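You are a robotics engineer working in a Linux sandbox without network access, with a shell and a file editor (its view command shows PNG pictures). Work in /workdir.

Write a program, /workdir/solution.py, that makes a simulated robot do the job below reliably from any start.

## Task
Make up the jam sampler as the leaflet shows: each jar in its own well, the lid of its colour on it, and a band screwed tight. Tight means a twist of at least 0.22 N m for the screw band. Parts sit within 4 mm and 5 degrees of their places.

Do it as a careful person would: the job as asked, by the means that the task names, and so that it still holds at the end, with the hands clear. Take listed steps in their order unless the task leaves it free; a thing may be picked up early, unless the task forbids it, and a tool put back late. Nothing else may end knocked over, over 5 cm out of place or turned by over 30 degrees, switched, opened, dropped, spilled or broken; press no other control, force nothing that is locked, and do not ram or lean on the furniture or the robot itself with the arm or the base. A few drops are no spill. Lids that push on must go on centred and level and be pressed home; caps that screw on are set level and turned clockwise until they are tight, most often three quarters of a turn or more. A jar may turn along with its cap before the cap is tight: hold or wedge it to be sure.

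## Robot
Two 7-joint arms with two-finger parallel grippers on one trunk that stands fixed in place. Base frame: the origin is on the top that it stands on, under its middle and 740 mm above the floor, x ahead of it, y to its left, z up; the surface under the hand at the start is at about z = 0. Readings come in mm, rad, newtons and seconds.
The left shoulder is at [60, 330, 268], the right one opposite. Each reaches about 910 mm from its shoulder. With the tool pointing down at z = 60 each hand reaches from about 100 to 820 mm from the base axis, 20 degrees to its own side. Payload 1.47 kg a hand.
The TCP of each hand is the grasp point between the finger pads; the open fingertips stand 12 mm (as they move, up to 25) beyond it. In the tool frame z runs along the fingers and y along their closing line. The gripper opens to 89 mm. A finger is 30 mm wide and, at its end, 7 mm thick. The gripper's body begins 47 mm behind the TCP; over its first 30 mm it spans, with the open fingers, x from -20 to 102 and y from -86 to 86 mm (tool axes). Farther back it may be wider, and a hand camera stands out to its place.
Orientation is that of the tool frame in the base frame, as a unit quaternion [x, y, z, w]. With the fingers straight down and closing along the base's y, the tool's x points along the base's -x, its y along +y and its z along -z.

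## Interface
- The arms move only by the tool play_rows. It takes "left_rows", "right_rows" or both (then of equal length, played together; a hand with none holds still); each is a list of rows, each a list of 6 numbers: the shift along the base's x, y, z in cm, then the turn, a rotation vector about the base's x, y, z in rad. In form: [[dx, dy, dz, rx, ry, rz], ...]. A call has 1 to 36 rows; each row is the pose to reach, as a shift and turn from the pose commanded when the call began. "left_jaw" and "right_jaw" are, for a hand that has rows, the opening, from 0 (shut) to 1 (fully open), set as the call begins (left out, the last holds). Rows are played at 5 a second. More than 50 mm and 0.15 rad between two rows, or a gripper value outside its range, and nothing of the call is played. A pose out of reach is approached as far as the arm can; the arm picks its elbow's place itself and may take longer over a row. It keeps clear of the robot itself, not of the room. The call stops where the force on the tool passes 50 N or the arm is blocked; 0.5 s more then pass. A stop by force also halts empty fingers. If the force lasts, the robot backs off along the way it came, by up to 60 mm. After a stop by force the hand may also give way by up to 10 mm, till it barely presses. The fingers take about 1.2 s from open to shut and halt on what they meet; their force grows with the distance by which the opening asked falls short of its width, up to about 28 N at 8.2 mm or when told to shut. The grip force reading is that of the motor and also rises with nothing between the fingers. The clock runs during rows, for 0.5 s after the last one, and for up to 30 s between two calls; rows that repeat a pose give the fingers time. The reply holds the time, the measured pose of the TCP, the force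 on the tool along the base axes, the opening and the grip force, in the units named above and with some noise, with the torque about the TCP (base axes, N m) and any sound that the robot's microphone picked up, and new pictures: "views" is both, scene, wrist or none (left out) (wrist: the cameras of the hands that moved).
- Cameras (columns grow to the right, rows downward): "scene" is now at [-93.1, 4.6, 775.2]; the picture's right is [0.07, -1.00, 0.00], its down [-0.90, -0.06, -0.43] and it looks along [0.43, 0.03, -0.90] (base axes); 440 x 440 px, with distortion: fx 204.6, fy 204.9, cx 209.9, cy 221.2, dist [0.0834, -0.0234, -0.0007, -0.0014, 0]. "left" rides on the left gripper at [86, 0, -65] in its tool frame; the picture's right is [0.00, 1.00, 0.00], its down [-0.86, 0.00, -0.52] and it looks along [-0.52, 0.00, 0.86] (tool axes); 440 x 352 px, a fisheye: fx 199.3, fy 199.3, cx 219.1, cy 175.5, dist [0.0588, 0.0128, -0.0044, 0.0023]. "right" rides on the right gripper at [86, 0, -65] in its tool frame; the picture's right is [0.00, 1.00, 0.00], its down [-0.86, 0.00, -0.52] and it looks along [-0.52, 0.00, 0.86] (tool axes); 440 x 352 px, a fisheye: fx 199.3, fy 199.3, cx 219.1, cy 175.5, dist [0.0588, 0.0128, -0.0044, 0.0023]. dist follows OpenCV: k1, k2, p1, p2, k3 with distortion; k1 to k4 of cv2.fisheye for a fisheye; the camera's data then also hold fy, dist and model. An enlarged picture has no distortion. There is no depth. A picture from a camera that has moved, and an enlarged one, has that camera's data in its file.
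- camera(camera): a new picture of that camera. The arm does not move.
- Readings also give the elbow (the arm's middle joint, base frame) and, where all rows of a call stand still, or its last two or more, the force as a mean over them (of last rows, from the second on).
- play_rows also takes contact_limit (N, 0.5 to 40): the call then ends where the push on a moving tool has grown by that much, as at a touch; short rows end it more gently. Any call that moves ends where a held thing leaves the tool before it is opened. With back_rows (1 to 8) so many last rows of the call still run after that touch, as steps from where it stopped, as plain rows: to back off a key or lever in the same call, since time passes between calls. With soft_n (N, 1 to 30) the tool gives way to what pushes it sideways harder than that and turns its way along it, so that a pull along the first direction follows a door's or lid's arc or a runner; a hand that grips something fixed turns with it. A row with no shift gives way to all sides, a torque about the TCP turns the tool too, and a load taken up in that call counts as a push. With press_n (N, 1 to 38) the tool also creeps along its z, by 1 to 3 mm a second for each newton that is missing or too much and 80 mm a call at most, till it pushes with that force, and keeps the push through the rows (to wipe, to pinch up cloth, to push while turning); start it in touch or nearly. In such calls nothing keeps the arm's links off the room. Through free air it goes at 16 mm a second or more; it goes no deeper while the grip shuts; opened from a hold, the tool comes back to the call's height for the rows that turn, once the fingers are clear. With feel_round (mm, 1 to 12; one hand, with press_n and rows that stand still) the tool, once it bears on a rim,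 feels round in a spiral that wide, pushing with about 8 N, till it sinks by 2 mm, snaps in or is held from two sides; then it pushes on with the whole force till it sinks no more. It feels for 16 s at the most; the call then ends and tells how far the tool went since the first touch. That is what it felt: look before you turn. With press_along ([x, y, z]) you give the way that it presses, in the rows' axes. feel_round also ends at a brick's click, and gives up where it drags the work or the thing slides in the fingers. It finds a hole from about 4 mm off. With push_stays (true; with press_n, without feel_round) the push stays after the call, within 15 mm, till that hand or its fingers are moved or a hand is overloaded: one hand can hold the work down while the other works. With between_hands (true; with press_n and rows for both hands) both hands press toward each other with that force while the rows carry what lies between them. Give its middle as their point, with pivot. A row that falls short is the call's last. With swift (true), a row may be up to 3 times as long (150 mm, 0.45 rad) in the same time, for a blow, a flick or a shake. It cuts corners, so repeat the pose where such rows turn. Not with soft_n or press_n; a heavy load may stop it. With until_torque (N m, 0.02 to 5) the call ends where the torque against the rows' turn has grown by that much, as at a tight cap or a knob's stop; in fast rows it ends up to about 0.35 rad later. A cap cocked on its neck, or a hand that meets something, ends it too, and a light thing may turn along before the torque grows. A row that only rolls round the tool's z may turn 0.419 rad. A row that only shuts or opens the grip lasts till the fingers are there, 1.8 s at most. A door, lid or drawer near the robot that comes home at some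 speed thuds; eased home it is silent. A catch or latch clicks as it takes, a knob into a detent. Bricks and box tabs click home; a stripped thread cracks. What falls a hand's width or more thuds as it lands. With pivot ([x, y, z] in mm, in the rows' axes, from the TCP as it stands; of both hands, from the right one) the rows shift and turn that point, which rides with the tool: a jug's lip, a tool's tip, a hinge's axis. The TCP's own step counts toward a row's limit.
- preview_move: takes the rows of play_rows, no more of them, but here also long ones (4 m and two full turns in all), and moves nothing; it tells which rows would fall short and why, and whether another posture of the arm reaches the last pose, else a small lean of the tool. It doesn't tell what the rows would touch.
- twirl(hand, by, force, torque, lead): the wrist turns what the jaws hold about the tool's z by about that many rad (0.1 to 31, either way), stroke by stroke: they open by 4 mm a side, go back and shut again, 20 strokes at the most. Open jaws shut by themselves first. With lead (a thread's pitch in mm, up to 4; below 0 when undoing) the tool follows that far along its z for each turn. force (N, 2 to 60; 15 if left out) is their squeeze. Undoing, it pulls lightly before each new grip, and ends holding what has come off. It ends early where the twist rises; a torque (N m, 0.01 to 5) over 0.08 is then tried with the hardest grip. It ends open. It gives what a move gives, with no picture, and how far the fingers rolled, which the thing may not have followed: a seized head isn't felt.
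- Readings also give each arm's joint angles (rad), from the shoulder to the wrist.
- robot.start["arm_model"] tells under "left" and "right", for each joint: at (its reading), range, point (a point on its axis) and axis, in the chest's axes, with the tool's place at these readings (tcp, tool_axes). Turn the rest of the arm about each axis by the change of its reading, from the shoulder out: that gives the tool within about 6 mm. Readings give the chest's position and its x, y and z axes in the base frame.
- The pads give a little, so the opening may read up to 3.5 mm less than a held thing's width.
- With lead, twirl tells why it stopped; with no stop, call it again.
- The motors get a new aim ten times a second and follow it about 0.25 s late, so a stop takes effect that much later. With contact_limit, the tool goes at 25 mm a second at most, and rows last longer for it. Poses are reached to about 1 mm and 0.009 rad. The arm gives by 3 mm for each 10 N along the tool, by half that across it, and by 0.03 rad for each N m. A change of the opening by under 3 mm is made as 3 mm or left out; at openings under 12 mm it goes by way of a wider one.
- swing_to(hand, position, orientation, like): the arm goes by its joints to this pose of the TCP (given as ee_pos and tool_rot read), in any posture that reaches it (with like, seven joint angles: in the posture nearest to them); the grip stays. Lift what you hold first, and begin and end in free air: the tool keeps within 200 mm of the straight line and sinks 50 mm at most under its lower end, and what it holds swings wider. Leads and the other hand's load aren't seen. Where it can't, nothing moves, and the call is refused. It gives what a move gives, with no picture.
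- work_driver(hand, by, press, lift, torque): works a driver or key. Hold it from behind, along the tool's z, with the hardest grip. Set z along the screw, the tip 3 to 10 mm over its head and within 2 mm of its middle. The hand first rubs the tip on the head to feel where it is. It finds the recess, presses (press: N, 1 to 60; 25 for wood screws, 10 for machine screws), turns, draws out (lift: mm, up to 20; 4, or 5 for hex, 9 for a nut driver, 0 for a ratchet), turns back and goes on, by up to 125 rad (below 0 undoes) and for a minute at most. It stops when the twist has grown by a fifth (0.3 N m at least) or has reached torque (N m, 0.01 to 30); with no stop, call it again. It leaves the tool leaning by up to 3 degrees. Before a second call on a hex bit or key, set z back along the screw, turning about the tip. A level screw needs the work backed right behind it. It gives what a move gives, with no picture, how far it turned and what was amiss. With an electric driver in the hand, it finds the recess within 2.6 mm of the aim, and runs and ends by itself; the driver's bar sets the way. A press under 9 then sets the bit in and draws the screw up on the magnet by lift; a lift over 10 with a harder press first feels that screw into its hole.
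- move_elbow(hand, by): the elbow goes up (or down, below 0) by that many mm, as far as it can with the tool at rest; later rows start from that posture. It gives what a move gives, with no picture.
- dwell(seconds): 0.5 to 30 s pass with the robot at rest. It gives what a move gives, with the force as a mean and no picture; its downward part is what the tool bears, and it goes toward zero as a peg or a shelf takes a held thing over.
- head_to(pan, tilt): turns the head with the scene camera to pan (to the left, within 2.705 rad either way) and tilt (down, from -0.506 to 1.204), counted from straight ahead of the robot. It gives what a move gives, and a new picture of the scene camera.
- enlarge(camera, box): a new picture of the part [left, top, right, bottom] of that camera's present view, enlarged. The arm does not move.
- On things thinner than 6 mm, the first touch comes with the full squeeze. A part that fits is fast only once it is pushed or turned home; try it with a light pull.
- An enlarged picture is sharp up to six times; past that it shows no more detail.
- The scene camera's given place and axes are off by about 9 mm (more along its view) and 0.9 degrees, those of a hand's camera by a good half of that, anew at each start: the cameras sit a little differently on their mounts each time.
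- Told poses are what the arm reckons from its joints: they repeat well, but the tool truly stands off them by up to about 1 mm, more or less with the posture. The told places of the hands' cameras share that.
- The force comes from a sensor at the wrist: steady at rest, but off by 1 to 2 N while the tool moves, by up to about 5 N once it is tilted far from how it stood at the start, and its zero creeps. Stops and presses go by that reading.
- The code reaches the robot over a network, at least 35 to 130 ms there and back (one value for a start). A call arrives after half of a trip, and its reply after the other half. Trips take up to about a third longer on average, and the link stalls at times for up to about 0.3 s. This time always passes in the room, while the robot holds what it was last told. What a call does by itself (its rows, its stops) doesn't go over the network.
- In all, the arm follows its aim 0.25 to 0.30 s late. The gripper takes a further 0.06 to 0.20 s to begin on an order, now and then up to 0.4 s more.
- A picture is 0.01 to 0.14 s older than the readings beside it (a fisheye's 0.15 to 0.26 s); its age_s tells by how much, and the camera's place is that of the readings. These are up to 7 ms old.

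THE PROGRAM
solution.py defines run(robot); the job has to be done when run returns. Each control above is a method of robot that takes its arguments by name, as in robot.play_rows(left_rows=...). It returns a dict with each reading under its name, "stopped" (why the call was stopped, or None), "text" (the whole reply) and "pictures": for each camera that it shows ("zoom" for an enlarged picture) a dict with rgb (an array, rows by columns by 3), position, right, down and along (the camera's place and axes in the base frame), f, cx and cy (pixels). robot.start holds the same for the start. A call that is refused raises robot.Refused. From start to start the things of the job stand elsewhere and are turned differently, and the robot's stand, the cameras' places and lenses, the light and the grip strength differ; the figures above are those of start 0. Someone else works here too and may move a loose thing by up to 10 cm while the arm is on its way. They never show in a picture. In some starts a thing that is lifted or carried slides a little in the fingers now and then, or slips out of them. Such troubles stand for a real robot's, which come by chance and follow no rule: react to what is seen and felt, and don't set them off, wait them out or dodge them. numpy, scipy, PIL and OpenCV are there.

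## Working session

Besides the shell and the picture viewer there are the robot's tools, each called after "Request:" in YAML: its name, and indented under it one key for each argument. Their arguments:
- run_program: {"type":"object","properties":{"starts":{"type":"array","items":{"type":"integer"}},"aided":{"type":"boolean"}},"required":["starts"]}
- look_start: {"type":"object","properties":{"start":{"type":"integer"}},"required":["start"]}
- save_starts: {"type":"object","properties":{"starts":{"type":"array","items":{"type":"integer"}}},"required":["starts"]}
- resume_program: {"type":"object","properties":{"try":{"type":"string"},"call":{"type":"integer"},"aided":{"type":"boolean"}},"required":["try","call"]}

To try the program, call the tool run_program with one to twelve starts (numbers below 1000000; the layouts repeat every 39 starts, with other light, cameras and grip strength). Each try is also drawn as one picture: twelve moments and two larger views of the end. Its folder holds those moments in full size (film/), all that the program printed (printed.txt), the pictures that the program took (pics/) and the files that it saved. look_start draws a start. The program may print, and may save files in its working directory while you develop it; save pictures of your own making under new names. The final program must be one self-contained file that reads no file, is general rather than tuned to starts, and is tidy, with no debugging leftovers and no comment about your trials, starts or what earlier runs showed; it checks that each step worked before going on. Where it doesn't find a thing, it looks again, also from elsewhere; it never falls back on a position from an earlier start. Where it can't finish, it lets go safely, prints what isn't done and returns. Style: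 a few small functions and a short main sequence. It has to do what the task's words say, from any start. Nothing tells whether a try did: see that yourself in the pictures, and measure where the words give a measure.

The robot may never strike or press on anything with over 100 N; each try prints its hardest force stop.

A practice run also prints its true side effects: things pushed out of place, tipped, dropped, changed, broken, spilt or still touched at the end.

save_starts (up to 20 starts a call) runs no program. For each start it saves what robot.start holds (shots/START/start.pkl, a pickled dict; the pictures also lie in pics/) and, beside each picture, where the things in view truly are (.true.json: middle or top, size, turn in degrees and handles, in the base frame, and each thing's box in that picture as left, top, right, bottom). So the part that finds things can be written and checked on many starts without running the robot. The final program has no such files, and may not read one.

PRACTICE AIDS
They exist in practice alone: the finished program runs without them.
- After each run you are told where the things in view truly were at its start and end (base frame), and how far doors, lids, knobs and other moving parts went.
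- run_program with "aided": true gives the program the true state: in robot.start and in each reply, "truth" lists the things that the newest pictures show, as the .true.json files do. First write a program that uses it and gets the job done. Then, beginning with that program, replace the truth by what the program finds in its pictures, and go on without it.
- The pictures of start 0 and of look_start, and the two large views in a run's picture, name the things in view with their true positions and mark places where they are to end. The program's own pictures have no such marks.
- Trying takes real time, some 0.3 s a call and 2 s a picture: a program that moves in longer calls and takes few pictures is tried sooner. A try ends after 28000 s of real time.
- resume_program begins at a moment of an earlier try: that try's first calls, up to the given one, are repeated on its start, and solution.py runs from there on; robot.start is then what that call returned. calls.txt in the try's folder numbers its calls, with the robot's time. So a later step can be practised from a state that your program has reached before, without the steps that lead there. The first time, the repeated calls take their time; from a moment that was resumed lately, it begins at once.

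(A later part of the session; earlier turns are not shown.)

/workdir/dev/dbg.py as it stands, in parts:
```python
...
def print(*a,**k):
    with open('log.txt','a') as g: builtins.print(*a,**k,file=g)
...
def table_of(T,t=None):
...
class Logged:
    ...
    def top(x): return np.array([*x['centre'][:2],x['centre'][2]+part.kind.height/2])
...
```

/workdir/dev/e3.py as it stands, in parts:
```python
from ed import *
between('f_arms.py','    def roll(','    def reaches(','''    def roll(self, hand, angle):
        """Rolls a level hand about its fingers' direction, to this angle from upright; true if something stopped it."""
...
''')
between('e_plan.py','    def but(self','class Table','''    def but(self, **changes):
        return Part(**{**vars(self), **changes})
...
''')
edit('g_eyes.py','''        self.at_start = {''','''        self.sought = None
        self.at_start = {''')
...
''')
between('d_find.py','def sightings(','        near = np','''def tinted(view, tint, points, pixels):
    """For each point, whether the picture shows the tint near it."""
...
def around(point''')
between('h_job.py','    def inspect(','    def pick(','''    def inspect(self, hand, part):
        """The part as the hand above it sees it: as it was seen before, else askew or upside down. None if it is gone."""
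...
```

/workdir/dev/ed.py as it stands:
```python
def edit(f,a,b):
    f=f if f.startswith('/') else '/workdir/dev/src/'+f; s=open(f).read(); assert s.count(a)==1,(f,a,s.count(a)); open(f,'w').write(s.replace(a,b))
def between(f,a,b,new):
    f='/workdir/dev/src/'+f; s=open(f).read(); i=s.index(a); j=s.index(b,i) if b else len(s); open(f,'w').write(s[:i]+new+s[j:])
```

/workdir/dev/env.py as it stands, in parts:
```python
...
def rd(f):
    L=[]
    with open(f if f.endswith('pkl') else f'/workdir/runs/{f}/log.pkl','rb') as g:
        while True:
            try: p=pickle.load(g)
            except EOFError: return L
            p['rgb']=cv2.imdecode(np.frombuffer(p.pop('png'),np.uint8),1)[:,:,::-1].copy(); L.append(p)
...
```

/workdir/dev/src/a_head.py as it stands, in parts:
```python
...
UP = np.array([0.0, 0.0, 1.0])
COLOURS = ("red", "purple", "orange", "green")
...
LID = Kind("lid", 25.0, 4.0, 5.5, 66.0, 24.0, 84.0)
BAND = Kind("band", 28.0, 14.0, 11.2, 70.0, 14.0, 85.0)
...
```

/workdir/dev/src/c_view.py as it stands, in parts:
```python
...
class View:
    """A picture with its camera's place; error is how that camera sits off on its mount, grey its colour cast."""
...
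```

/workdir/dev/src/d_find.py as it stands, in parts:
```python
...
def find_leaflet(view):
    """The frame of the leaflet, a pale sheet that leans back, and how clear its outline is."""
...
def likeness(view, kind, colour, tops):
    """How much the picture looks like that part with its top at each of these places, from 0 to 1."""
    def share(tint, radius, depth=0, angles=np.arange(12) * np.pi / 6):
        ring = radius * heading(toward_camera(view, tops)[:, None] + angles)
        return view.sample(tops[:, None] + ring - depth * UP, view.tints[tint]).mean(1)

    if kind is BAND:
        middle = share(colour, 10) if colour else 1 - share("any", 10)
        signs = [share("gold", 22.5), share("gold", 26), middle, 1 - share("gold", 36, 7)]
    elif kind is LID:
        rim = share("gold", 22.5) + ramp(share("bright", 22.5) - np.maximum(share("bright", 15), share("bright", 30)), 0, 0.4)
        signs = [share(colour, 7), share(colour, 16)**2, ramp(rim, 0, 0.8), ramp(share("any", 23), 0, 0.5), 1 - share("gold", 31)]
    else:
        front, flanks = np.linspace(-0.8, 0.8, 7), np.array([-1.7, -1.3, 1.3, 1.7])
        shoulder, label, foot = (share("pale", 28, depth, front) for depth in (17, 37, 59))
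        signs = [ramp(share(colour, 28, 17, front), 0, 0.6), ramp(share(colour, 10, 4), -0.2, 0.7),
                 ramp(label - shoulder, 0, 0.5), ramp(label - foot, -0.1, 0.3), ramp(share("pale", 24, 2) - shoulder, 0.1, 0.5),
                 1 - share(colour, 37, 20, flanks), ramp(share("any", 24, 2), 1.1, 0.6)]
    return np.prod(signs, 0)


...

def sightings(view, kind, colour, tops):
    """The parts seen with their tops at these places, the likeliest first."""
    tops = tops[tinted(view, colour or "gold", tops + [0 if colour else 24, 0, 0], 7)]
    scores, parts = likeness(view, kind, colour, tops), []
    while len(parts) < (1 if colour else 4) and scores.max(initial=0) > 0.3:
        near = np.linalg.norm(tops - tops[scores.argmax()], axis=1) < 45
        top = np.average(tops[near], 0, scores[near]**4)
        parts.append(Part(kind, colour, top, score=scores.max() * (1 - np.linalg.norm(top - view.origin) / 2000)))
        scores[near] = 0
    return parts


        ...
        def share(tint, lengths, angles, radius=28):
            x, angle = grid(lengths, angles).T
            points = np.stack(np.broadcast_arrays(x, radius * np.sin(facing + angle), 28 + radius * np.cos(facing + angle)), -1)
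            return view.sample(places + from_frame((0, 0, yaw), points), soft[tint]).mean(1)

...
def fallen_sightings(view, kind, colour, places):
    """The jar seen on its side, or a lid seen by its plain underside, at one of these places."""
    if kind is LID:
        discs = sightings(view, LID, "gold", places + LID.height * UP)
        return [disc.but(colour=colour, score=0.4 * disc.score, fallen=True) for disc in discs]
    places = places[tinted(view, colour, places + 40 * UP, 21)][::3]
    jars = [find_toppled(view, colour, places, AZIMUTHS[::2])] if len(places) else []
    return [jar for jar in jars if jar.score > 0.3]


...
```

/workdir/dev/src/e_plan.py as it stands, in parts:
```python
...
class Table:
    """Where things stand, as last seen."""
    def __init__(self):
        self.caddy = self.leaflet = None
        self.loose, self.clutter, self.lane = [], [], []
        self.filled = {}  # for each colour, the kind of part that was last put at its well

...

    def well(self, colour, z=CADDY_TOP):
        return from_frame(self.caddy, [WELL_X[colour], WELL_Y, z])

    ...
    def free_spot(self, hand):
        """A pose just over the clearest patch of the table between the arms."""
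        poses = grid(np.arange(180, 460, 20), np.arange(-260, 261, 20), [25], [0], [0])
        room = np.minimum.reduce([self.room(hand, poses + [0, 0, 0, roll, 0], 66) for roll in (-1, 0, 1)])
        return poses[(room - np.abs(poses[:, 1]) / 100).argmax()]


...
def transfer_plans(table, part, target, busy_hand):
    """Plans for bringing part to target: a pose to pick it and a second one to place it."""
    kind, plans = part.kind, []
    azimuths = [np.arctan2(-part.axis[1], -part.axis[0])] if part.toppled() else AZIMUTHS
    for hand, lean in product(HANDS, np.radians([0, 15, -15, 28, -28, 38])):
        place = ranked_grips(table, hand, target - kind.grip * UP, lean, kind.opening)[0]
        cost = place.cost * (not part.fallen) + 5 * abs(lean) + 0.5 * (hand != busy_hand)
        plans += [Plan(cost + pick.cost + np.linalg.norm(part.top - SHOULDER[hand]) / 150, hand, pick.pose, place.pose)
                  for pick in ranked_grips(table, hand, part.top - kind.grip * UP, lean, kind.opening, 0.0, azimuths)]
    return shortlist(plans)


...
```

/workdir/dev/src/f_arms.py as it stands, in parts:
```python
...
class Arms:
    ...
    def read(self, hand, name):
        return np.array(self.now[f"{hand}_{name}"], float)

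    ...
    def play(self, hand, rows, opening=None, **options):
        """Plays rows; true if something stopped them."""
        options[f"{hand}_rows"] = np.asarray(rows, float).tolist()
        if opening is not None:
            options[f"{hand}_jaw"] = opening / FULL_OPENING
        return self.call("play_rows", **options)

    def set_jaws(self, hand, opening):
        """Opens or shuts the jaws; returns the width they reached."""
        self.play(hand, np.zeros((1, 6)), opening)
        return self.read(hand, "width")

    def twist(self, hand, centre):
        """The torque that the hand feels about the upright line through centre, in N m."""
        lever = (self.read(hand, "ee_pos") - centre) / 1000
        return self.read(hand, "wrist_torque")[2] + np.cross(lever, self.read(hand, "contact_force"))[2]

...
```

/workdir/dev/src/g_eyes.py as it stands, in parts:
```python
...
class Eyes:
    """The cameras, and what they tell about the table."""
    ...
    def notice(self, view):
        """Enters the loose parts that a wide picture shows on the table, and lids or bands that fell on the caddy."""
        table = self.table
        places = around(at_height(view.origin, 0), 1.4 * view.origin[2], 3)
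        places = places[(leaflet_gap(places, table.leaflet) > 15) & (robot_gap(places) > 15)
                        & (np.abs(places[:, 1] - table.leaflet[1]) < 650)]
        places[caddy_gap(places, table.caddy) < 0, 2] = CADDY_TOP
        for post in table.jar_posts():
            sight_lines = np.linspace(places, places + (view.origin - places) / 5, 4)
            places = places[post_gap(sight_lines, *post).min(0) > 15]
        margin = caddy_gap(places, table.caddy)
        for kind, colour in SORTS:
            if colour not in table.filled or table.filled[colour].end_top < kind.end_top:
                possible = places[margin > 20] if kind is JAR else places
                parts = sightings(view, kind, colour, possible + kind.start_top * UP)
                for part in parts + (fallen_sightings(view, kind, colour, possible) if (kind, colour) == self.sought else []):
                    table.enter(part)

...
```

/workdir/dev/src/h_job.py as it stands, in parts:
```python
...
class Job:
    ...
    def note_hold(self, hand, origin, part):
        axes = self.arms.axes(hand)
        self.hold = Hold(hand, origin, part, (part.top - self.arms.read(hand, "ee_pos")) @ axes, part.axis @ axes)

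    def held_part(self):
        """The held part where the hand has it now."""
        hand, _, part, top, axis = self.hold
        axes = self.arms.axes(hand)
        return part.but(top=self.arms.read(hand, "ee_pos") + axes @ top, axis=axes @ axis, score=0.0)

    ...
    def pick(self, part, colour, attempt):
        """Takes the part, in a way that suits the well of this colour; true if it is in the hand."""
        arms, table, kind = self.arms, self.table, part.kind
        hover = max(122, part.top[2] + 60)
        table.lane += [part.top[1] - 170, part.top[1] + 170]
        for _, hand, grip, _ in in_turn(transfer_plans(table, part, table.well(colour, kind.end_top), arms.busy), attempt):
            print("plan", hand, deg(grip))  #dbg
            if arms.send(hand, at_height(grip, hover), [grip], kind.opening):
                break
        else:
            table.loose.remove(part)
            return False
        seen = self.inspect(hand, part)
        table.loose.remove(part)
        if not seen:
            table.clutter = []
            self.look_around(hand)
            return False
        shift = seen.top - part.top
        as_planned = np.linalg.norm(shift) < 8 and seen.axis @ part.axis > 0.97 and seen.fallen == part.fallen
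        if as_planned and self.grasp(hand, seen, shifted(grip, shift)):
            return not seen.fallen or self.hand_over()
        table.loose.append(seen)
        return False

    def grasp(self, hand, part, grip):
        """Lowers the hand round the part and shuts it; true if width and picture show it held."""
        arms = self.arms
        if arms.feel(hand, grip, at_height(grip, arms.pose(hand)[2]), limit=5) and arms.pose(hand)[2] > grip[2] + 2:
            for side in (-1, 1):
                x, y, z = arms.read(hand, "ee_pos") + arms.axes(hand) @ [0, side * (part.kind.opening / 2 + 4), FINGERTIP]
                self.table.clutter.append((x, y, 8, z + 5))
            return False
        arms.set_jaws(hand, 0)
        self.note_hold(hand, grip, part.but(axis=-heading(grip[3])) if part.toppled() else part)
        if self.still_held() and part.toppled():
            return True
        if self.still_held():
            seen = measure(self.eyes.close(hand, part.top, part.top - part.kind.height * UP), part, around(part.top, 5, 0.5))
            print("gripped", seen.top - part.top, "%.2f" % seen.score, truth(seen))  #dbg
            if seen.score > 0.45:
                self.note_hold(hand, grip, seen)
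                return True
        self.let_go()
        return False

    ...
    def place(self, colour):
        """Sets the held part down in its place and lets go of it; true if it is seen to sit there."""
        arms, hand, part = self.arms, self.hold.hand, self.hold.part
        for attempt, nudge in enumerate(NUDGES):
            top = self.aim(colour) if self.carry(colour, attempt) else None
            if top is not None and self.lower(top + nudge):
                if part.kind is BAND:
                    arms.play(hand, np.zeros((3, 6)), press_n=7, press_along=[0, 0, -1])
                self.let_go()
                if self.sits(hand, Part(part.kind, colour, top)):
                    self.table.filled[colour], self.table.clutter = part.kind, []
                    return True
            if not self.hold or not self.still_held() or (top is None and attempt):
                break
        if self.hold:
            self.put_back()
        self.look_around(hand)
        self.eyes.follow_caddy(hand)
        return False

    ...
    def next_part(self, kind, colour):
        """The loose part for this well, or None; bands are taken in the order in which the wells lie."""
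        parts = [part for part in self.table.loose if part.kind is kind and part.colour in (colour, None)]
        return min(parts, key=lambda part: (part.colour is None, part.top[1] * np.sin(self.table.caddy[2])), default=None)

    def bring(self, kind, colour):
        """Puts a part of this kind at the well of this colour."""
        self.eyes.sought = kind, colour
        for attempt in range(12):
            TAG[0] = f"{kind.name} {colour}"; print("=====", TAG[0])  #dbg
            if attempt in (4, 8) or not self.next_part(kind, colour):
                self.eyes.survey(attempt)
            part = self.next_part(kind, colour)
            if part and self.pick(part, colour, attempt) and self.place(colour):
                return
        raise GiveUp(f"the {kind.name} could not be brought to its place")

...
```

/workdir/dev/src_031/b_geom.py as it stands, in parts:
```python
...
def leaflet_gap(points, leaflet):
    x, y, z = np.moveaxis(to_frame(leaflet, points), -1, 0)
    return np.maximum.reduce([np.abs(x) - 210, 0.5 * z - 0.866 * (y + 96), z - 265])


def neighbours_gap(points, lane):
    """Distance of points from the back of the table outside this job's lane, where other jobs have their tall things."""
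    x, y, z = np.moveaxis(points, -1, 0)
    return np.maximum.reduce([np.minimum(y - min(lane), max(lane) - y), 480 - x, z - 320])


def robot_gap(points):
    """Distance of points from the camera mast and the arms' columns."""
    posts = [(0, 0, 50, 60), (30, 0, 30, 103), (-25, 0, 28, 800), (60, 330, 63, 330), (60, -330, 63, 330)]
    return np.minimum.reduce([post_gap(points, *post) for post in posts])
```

Request:
run_program:
  starts: [46,48,50]
  aided: true

```text
start 46: the program ran to its end; ended at 182 s after 87 calls; force stops 0; side effects: none; picture: runs/034_start46/film.png
truly, at the start (base frame, mm): jam caddy middle [265.0, 287.0, 14.0], turned -87.0 degrees; strawberry jam jar middle [305.0, 673.0, 35.0], turned -142.0 degrees; red flat lid middle [366.0, -55.0, 22.0], turned 171.0 degrees; grape jam jar middle [501.0, 532.0, 35.0], turned -23.0 degrees; purple flat lid middle [294.0, 46.0, 22.0], turned 171.0 degrees; peach jam jar middle [268.0, 564.0, 35.0], turned 67.0 degrees; orange flat lid middle [381.0, 32.0, 22.0], turned 171.0 degrees; mint jam jar middle [398.0, 311.0, 35.0], turned -37.0 degrees; green flat lid middle [279.0, -41.0, 22.0], turned 171.0 degrees; screw band middle [435.0, -158.0, 7.0], turned -121.0 degrees; screw band middle [104.0, 90.0, 7.0], turned -7.0 degrees; screw band middle [114.0, 430.0, 7.0], turned -70.0 degrees; screw band middle [102.0, 668.0, 7.0], turned 173.0 degrees; lid rest middle [330.0, -5.0, 10.0], turned -99.0 degrees; sampler leaflet middle [587.0, 208.0, 133.0], turned -94.0 degrees; red and cream tile middle [280.0, -202.0, 10.0], turned -85.0 degrees
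truly, at the end (base frame, mm): jam caddy middle [265.0, 287.0, 14.0], turned -87.0 degrees; strawberry jam jar middle [305.0, 673.0, 35.0], turned -142.0 degrees; red flat lid middle [299.0, -157.0, 12.0], turned 53.0 degrees; grape jam jar middle [501.0, 532.0, 35.0], turned -23.0 degrees; purple flat lid middle [294.0, 46.0, 22.0], turned 171.0 degrees; peach jam jar middle [268.0, 564.0, 35.0], turned 67.0 degrees; orange flat lid middle [381.0, 32.0, 22.0], turned 171.0 degrees; mint jam jar middle [398.0, 311.0, 35.0], turned -37.0 degrees; green flat lid middle [279.0, -41.0, 22.0], turned 171.0 degrees; screw band middle [435.0, -158.0, 7.0], turned -121.0 degrees; screw band middle [104.0, 90.0, 7.0], turned -7.0 degrees; screw band middle [114.0, 430.0, 7.0], turned -70.0 degrees; screw band middle [102.0, 668.0, 7.0], turned 173.0 degrees; red and cream tile middle [280.0, -202.0, 10.0], turned -85.0 degrees; blue and yellow tile middle [200.0, -202.0, 10.0], turned -92.0 degrees; green and cream tile middle [280.0, -282.0, 10.0], turned -94.0 degrees

start 48: the program ran to its end; ended at 441 s after 252 calls; force stops 0; side effects: none; picture: runs/034_start48/film.png
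truly, at the start (base frame, mm): jam caddy middle [280.0, -78.0, 14.0], turned 146.0 degrees; strawberry jam jar middle [402.0, 255.0, 35.0], turned -104.0 degrees; red flat lid middle [363.0, -375.0, 22.0], turned -179.0 degrees; grape jam jar middle [303.0, 400.0, 35.0], turned -138.0 degrees; purple flat lid middle [273.0, -289.0, 22.0], turned -179.0 degrees; peach jam jar middle [313.0, 152.0, 35.0], turned -132.0 degrees; orange flat lid middle [361.0, -287.0, 22.0], turned -179.0 degrees; mint jam jar middle [273.0, 257.0, 35.0], turned 113.0 degrees; green flat lid middle [275.0, -377.0, 22.0], turned -179.0 degrees; screw band middle [452.0, -272.0, 7.0], turned -169.0 degrees; screw band middle [569.0, -298.0, 7.0], turned 75.0 degrees; screw band middle [196.0, 405.0, 7.0], turned 34.0 degrees; screw band middle [183.0, 197.0, 7.0], turned 32.0 degrees; lid rest middle [318.0, -332.0, 10.0], turned -89.0 degrees; sampler leaflet middle [652.0, 16.0, 133.0], turned -89.0 degrees
truly, at the end (base frame, mm):

start 50: the program ran to its end; ended at 429 s after 254 calls; force stops 0; side effects: none; picture: runs/034_start50/film.png
truly, at the start (base frame, mm): jam caddy middle [239.0, -139.0, 14.0], turned -176.0 degrees; strawberry jam jar middle [350.0, 247.0, 35.0], turned 97.0 degrees; red flat lid middle [333.0, -408.0, 22.0], turned 167.0 degrees; grape jam jar middle [379.0, 398.0, 35.0], turned 31.0 degrees; purple flat lid middle [266.0, -302.0, 22.0], turned 167.0 degrees; peach jam jar middle [525.0, 295.0, 35.0], turned -14.0 degrees; orange flat lid middle [352.0, -322.0, 22.0], turned 167.0 degrees; mint jam jar middle [296.0, 59.0, 35.0], turned 174.0 degrees; green flat lid middle [247.0, -388.0, 22.0], turned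 167.0 degrees; screw band middle [552.0, -292.0, 7.0], turned -169.0 degrees; screw band middle [448.0, -313.0, 7.0], turned -170.0 degrees; screw band middle [199.0, 81.0, 7.0], turned 119.0 degrees; screw band middle [223.0, 258.0, 7.0], turned 21.0 degrees; sampler leaflet middle [590.0, -9.0, 133.0], turned -74.0 degrees; lid rest middle [300.0, -355.0, 10.0], turned -103.0 degrees; red and cream tile middle [330.0, -552.0, 10.0], turned -85.0 degrees
truly, at the end (base frame, mm): jam caddy middle [239.0, -139.0, 14.0], turned -176.0 degrees; strawberry jam jar middle [350.0, 247.0, 35.0], turned 97.0 degrees; red flat lid middle [350.0, 4.0, 2.0], turned -88.0 degrees; grape jam jar middle [379.0, 398.0, 35.0], turned 31.0 degrees; purple flat lid middle [266.0, -302.0, 22.0], turned 167.0 degrees; peach jam jar middle [525.0, 295.0, 35.0], turned -14.0 degrees; orange flat lid middle [352.0, -322.0, 22.0], turned 167.0 degrees; mint jam jar middle [296.0, 59.0, 35.0], turned 174.0 degrees; green flat lid middle [247.0, -388.0, 22.0], turned 167.0 degrees; screw band middle [552.0, -292.0, 7.0], turned -169.0 degrees; screw band middle [448.0, -313.0, 7.0], turned -170.0 degrees; screw band middle [199.0, 81.0, 7.0], turned 119.0 degrees; screw band middle [223.0, 258.0, 7.0], turned 21.0 degrees; sampler leaflet middle [590.0, -9.0, 133.0], turned -74.0 degrees; green and cream tile middle [250.0, -712.0, 10.0], turned -92.0 degrees; red and cream tile middle [250.0, -632.0, 10.0], turned -89.0 degrees
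```

```bash
cd /workdir; grep -hE '^(TRY|lost|CRASH)' runs/034_start*/log.txt | sort -k2,2n -k3,3n -k4,4n; grep -h 'row ' runs/034_start*/log.txt | grep -v act_limit | cut -c1-250 | head -5
```

```text
lost
TRY 0 0 47 | 21.5 0.7 | 47.2 24.8 6.4 | 46.4 0.0 37.6
TRY 0 0 47 | 21.5 1.0 | 46.7 25.4 5.4 | 46.7 0.1 38.1
TRY 0 0 47 | 21.5 2.2 | 48.1 24.6 2.2 | 47.5 0.0 37.5
TRY 0 0 47 | 21.7 -0.5 | 48.8 23.5 4.4 | 48.8 15.9 48.8
TRY 0 15 0 | 20.6 13.6 | 0.0 28.7 1.1 | 0.0 22.0 0.0
TRY 0 15 0 | 21.5 14.9 | 48.9 23.4 16.5 | 48.9 25.2 48.9
TRY 0 15 0 | 21.8 9.0 | 49.2 23.3 13.4 | 49.2 27.6 49.2
TRY 0 15 0 | 21.9 11.1 | 48.8 23.5 14.2 | 48.8 27.2 48.8
TRY 0 15 47 | 19.8 7.3 | 44.4 25.2 18.6 | 42.8 0.5 36.0
TRY 0 15 47 | 20.6 11.0 | 46.7 24.5 3.6 | 46.4 0.1 37.5
TRY 0 15 47 | 21.0 8.1 | 42.4 25.9 15.1 | 47.2 0.4 34.4
TRY 0 15 47 | 21.7 15.5 | 48.3 23.6 12.8 | 48.3 26.5 48.3
TRY 0 30 0 | 19.4 24.9 | 43.2 25.1 31.6 | 42.4 22.5 42.4
TRY 0 30 0 | 21.1 27.6 | 48.9 23.5 40.5 | 35.1 26.6 35.1
TRY 0 30 0 | 21.2 28.0 | 48.3 23.4 30.6 | 48.3 24.0 48.3
TRY 0 30 0 | 21.2 29.7 | 48.8 23.4 30.2 | 48.8 27.2 48.8
TRY 0 30 46 | 17.4 22.1 | 48.9 23.5 29.0 | 48.3 0.6 38.3
TRY 0 30 46 | 18.4 29.0 | 46.7 24.2 29.3 | 44.0 1.8 37.3
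TRY 0 30 46 | 18.9 21.8 | 49.2 23.1 30.4 | 48.8 16.9 48.8
TRY 0 30 46 | 19.4 21.9 | 48.8 23.6 30.6 | 48.8 15.3 48.8
TRY 25 0 47 | 25.6 0.4 | 46.4 28.3 1.6 | 41.6 0.1 38.4
TRY 25 0 47 | 25.7 1.8 | 48.1 27.6 5.5 | 46.7 0.0 37.5
TRY 25 0 47 | 26.0 2.0 | 47.5 27.4 6.0 | 46.7 0.0 37.5
TRY 25 0 47 | 26.1 0.0 | 47.6 27.3 2.9 | 46.8 0.1 38.0
TRY 25 15 0 | 25.0 12.5 | 9.6 33.2 13.4 | 0.0 21.4 0.0
TRY 25 15 0 | 25.2 10.1 | 0.0 31.7 14.3 | 0.0 21.6 0.0
TRY 25 15 0 | 25.5 9.8 | 42.9 28.9 14.5 | 0.0 21.0 0.0
TRY 25 15 0 | 25.9 12.3 | 20.5 33.0 20.0 | 0.0 21.1 0.0
TRY 25 15 47 | 25.5 13.5 | 48.4 27.0 18.0 | 46.8 0.4 38.0
TRY 25 15 47 | 25.6 9.4 | 46.7 27.8 0.9 | 46.4 0.2 37.5
TRY 25 15 47 | 25.7 11.9 | 46.0 28.5 2.6 | 47.2 0.1 38.4
TRY 25 15 47 | 26.3 14.9 | 45.1 27.9 16.5 | 46.7 0.1 38.1
  #87 t173 l n4 [419.5  21.4  25.7] -60/-0.1 F [-0.4  0.5  1. ] Tz 0.01 w 46.7 q [ 0.8  0.4 -0.1  2.2  0.1  0.6 -0.4]  row 1 (left hand): the held thing left the tool; the commanded pose is now the measured one
  #98 t191 l n4 [418.4  23.8  28.9] -50/25.0 F [0.  0.1 0.1] Tz 0.0 w 46.7 q [ 0.8  0.6 -0.1  1.8  0.   1.2 -0.2]  row 4 (left hand): the held thing left the tool; the commanded pose is now the measured one
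  #108 t208 l n6 [417.   27.5  28.7] -100/-0.0 F [0.1 1.  1.1] Tz 0.01 w 0.0 q [ 0.7  0.3  0.   2.3 -0.   0.5 -1. ] press_n=15 ess_along=[0, 0, -1] left_jaw=0.00 row 6 (left hand): the held thing left the tool; the commanded pose is now the measured 
  #109 t209 l n4 [415.7  29.4  31.9] -100/-0.2 F [0.2 0.1 0.3] Tz 0.01 w 0.0 q [ 0.7  0.3  0.   2.3 -0.   0.6 -1. ]  row 3 (left hand): the held thing left the tool; the commanded pose is now the measured one
  #120 t228 l n4 [439.3  27.2  32.4] -70/25.3 F [-0.5  0.1  1.8] Tz -0.03 w 0.0 q [ 0.8  0.6 -0.   1.7 -0.2  1.2 -0.3]  row 4 (left hand): the held thing left the tool; the commanded pose is now the measured one
```

```bash
cd /workdir/dev; cat > e4.py <<'E'
from ed import *
edit('f_arms.py','''    def twist(self''','''    def press(self, hand, force, opening=None):
        """Pushes straight down with that force for a moment."""
        self.play(hand, np.zeros((3 if opening is None else 6, 6)), opening, press_n=force, press_along=[0, 0, -1])

    def twist(self''')
edit('h_job.py','arms.play(hand, np.zeros((3, 6)), press_n=7, press_along=[0, 0, -1])','arms.press(hand, 7)')
edit('h_job.py','''        arms.set_jaws(hand, 0)
        self.note_hold(hand, grip, part.but''','''        if part.fallen and part.kind is LID:  # its thin rim lies on the table, so the fingertips have to stay down
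            arms.press(hand, 18)
            arms.press(hand, 18, opening=0)
        else:
            arms.set_jaws(hand, 0)
        self.note_hold(hand, grip, part.but''')
edit('e_plan.py','cost = place.cost * (not part.fallen) + 5 * abs(lean) + 0.5','cost = (30 * abs(lean) if part.fallen else place.cost + 5 * abs(lean)) + 0.5')
edit('e_plan.py','np.arange(-260, 261, 20), [25]','np.arange(self.leaflet[1] - 120, 340, 20), [25]')
edit('d_find.py','middle = share(colour, 10) if colour else 1 - share("any", 10)','middle = share(colour, 10) if colour else 1 - np.maximum(share("gold", 10), 0.7 * share("any", 10))')
edit('d_find.py','def sightings(view, kind, colour, tops):','def sightings(view, kind, colour, tops, least=0.3):')
edit('d_find.py','scores.max(initial=0) > 0.3:','scores.max(initial=0) > least:')
edit('d_find.py','''    """The jar seen on its side, or a lid seen by its plain underside, at one of these places."""
''','''    """What may be a dropped part at one of these places: a band on wood, a lid's plain underside, the jar on its side."""
    if kind is BAND:
        return sightings(view, BAND, None, places + (BAND.height + 6) * UP, least=0.12)
''')
edit('g_eyes.py','''(robot_gap(places) > 15)
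                        & (np.abs(places[:, 1] - table.leaflet[1]) < 650)]''','''(robot_gap(places) > 15)]''')
edit('h_job.py','self.eyes.sought = kind, colour','self.eyes.sought = kind, None if kind is BAND else colour')
edit('h_job.py','key=lambda part: (part.colour is None, part.top[1]','key=lambda part: (part.colour is None, part.score < 0.3, part.top[1]')
edit('h_job.py',', axis=axes @ axis, score=0.0)',', axis=axes @ axis, score=0.3)')
E
python3 e4.py; cd ..; cat > dev/t14.py <<'E'
exec(open('/workdir/dev/env.py').read())
from multiprocessing import Pool
def one(r):
    L=rd(r); out=[]
    cal={p['cam']:p['cal'] for p in L if p.get('cal')}
    if len(cal)<2 or not L[0]['truth']: return r+' skip'
    t=Table(); t.leaflet=find_leaflet(View(L[0]))[0]
    e=Eyes.__new__(Eyes); e.table=t; best={}
    for p in L:
        if 'dist' not in p or p['cam']=='scene' or not p['truth']: continue
        tt=table_of(p['truth']); t.caddy=tt.caddy if tt.caddy is not None else t.caddy
        if t.caddy is None: continue
        band=p['tag'].startswith('band')
        if p['tag'] and not band: continue
        t.filled={c:LID for c in COLOURS} if band else {}; e.sought=(BAND,None) if band else None; t.loose=[]
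        e.notice(View(p,*cal[p['cam']]))
        for s in t.loose:
            d=min([np.linalg.norm((s.top-x.top)[:2]) for x in tt.loose if x.kind is s.kind and x.colour==s.colour]+[999])
            if d>30: out.append('%s#%d %s %s %s %.2f'%('B' if band else '',p['n'],s.kind.name,s.colour,np.int32(s.top),s.score))
            elif band and s.score<0.3: out.append('ok#%d %.2f'%(p['n'],s.score))
    return r+' '+'; '.join(out[:7])+' (%d)'%len(out)
R=[r.split('/')[-1] for k in sys.argv[1:] for r in sorted(glob.glob(f'/workdir/runs/{k}_start*'))]
for s in Pool(4).map(one,R): print(s)
E
nproc; time python3 dev/t14.py 027 028 029 030 032
```

```text
2multiprocessing.pool.RemoteTraceback: 
"""
Traceback (most recent call last):
  File "/workdir/dev/t14.py", line 4, in one
    L=rd(r); out=[]
  File "<string>", line 7, in rd
FileNotFoundError: [Errno 2] No such file or directory: '/workdir/runs/028_start0/log.pkl'
"""

The above exception was the direct cause of the following exception:

Traceback (most recent call last):
  File "/workdir/dev/t14.py", line 23, in <module>
    for s in Pool(4).map(one,R): print(s)
             ~~~~~~~~~~~^^^^^^^
FileNotFoundError: [Errno 2] No such file or directory: '/workdir/runs/028_start0/log.pkl'

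real	2m16.639s
user	4m15.795s
sys	0m12.538s
```

```bash
cd /workdir; sed -i "s#^R=.*#R=[r.split('/')[-2] for k in sys.argv[1:] for r in sorted(glob.glob(f'/workdir/runs/{k}_start*/log.pkl'))]#; s/Pool(4)/Pool(2)/" dev/t14.py; time OMP_NUM_THREADS=1 python3 dev/t14.py 027 029 030 032 | tr -s ' ' | cut -c1-300
```

```text
027_start0 (0)
027_start3 #15 lid orange [250 28 23] 0.38; ok#277 0.21; ok#337 0.16; ok#353 0.21; ok#355 0.15; ok#359 0.20; B#359 band None [114 -80 47] 0.13 (13)
027_start33 #9 lid orange [453 231 23] 0.36; #15 lid green [399 86 24] 0.26 (2)
027_start34 (0)
027_start35 #32 jar orange [441 -73 69] 0.49; #36 jar orange [ 714 -598 70] 0.24; ok#375 0.17; ok#387 0.18; ok#391 0.30; B#391 band None [129 153 47] 0.09; ok#393 0.25 (13)
027_start6 #15 lid orange [344 41 23] 0.31; #36 jar green [323 114 70] 0.35 (2)
027_start7 #31 jar red [ 557 -511 70] 0.22; #31 jar green [ 545 -677 70] 0.28; #33 jar red [ 613 -469 70] 0.29 (3)
029_start3 (0)
029_start33 #9 lid orange [453 233 23] 0.33 (1)
029_start34 (0)
029_start35 #7 lid orange [422 533 23] 0.26; #32 jar orange [439 -73 70] 0.49; #34 lid red [ 675 -773 24] 0.26; #36 jar orange [ 714 -599 70] 0.27 (4)
029_start7 #31 jar red [ 556 -510 70] 0.27; #31 jar green [ 546 -676 70] 0.28; #33 jar red [ 612 -469 70] 0.33 (3)
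030_start44 #31 jar red [ 608 -559 70] 0.23; #31 jar green [ 594 -725 70] 0.31 (2)
030_start46 #31 jar red [ 557 -507 70] 0.29 (1)
030_start47 #9 lid orange [233 959 23] 0.41; #41 lid green [249 92 24] 0.25; ok#299 0.14; ok#539 0.22; B#547 band None [ 389 -209 47] 0.10 (5)
030_start48 #38 jar green [303 217 70] 0.31; B#222 band None [ 814 -351 19] 0.10 (2)
030_start50 (0)
030_start52 skip
030_start73 (0)
030_start74 #9 lid orange [416 527 23] 0.32; #36 jar orange [438 -72 69] 0.48; #40 jar orange [ 715 -597 70] 0.26 (3)
032_start44 #31 jar green [ 594 -726 70] 0.28 (1)
032_start46 #31 jar red [ 558 -508 70] 0.28; #31 jar green [ 548 -674 70] 0.27; #33 jar red [ 613 -469 70] 0.27; ok#717 0.09; ok#719 0.20; ok#721 0.23; B#727 band None [ 650 -421 20] 0.09 (94)
032_start47 #9 lid orange [234 961 23] 0.32 (1)
032_start48 #38 jar green [303 217 70] 0.36; B#713 band None [397 811 20] 0.09; B#717 band None [ 253 1011 20] 0.09; B#717 band None [ 338 1014 20] 0.08; B#737 band None [805 363 20] 0.11; ok#741 0.20; B#761 band None [395 815 20] 0.11 (29)
032_start50 #11 lid orange [520 280 24] 0.27 (1)
032_start73 #11 lid orange [568 270 24] 0.24 (1)
real	1m31.491s
user	2m14.658s
sys	0m5.830s
```

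```bash
cd /workdir/dev; cat > e5.py <<'E'
from ed import *
edit('g_eyes.py','''        places = places[(leaflet_gap(places, table.leaflet) > 15) & (robot_gap(places) > 15)]''','''        gaps = [leaflet_gap(places, table.leaflet), robot_gap(places), neighbours_gap(places, table.leaflet[1] + [-665, 665])]
        places = places[np.minimum.reduce(gaps) > 15]''')
between('e_plan.py','        self.loose, self.clutter, self.lane','    def well(','''        self.loose = []
        self.missed = []  # sightings that a close look did not bear out
        self.clutter = []  # posts (x, y, radius, top) where the fingertips met something
        self.lane = []  # values of y between which the back of the table belongs to this job
        self.filled = {}  # for each colour, the kind of part that was last put at its well

    def enter(self, part):
        """Notes a sighting, unless a better one of the same part is known or it is a faint one that misled before."""
        def alike(others, reach):
            return [other for other in others if (other.kind, other.colour) == (part.kind, part.colour)
                    and np.linalg.norm(other.top - part.top) < reach]

        twins = alike(self.loose, np.inf if part.colour else 45)
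        misled = part.score < 0.55 and any(other.fallen == part.fallen for other in alike(self.missed, 15))
        if not misled and all(part.score > known.score for known in twins):
            self.loose = [known for known in self.loose if known not in twins] + [part]

''')
edit('h_job.py','''            table.clutter = []
            self.look_around''','''            table.missed.append(part)
            table.clutter = []
            self.look_around''')
edit('h_job.py','''            if attempt in (4, 8) or not self.next_part(kind, colour):
''','''            if attempt % 8 == 0:
                self.table.missed = []
            if attempt in (4, 8) or not self.next_part(kind, colour):
''')
E
python3 e5.py; cd ..; dev/build.sh
```

```text
1430 solution.py
```

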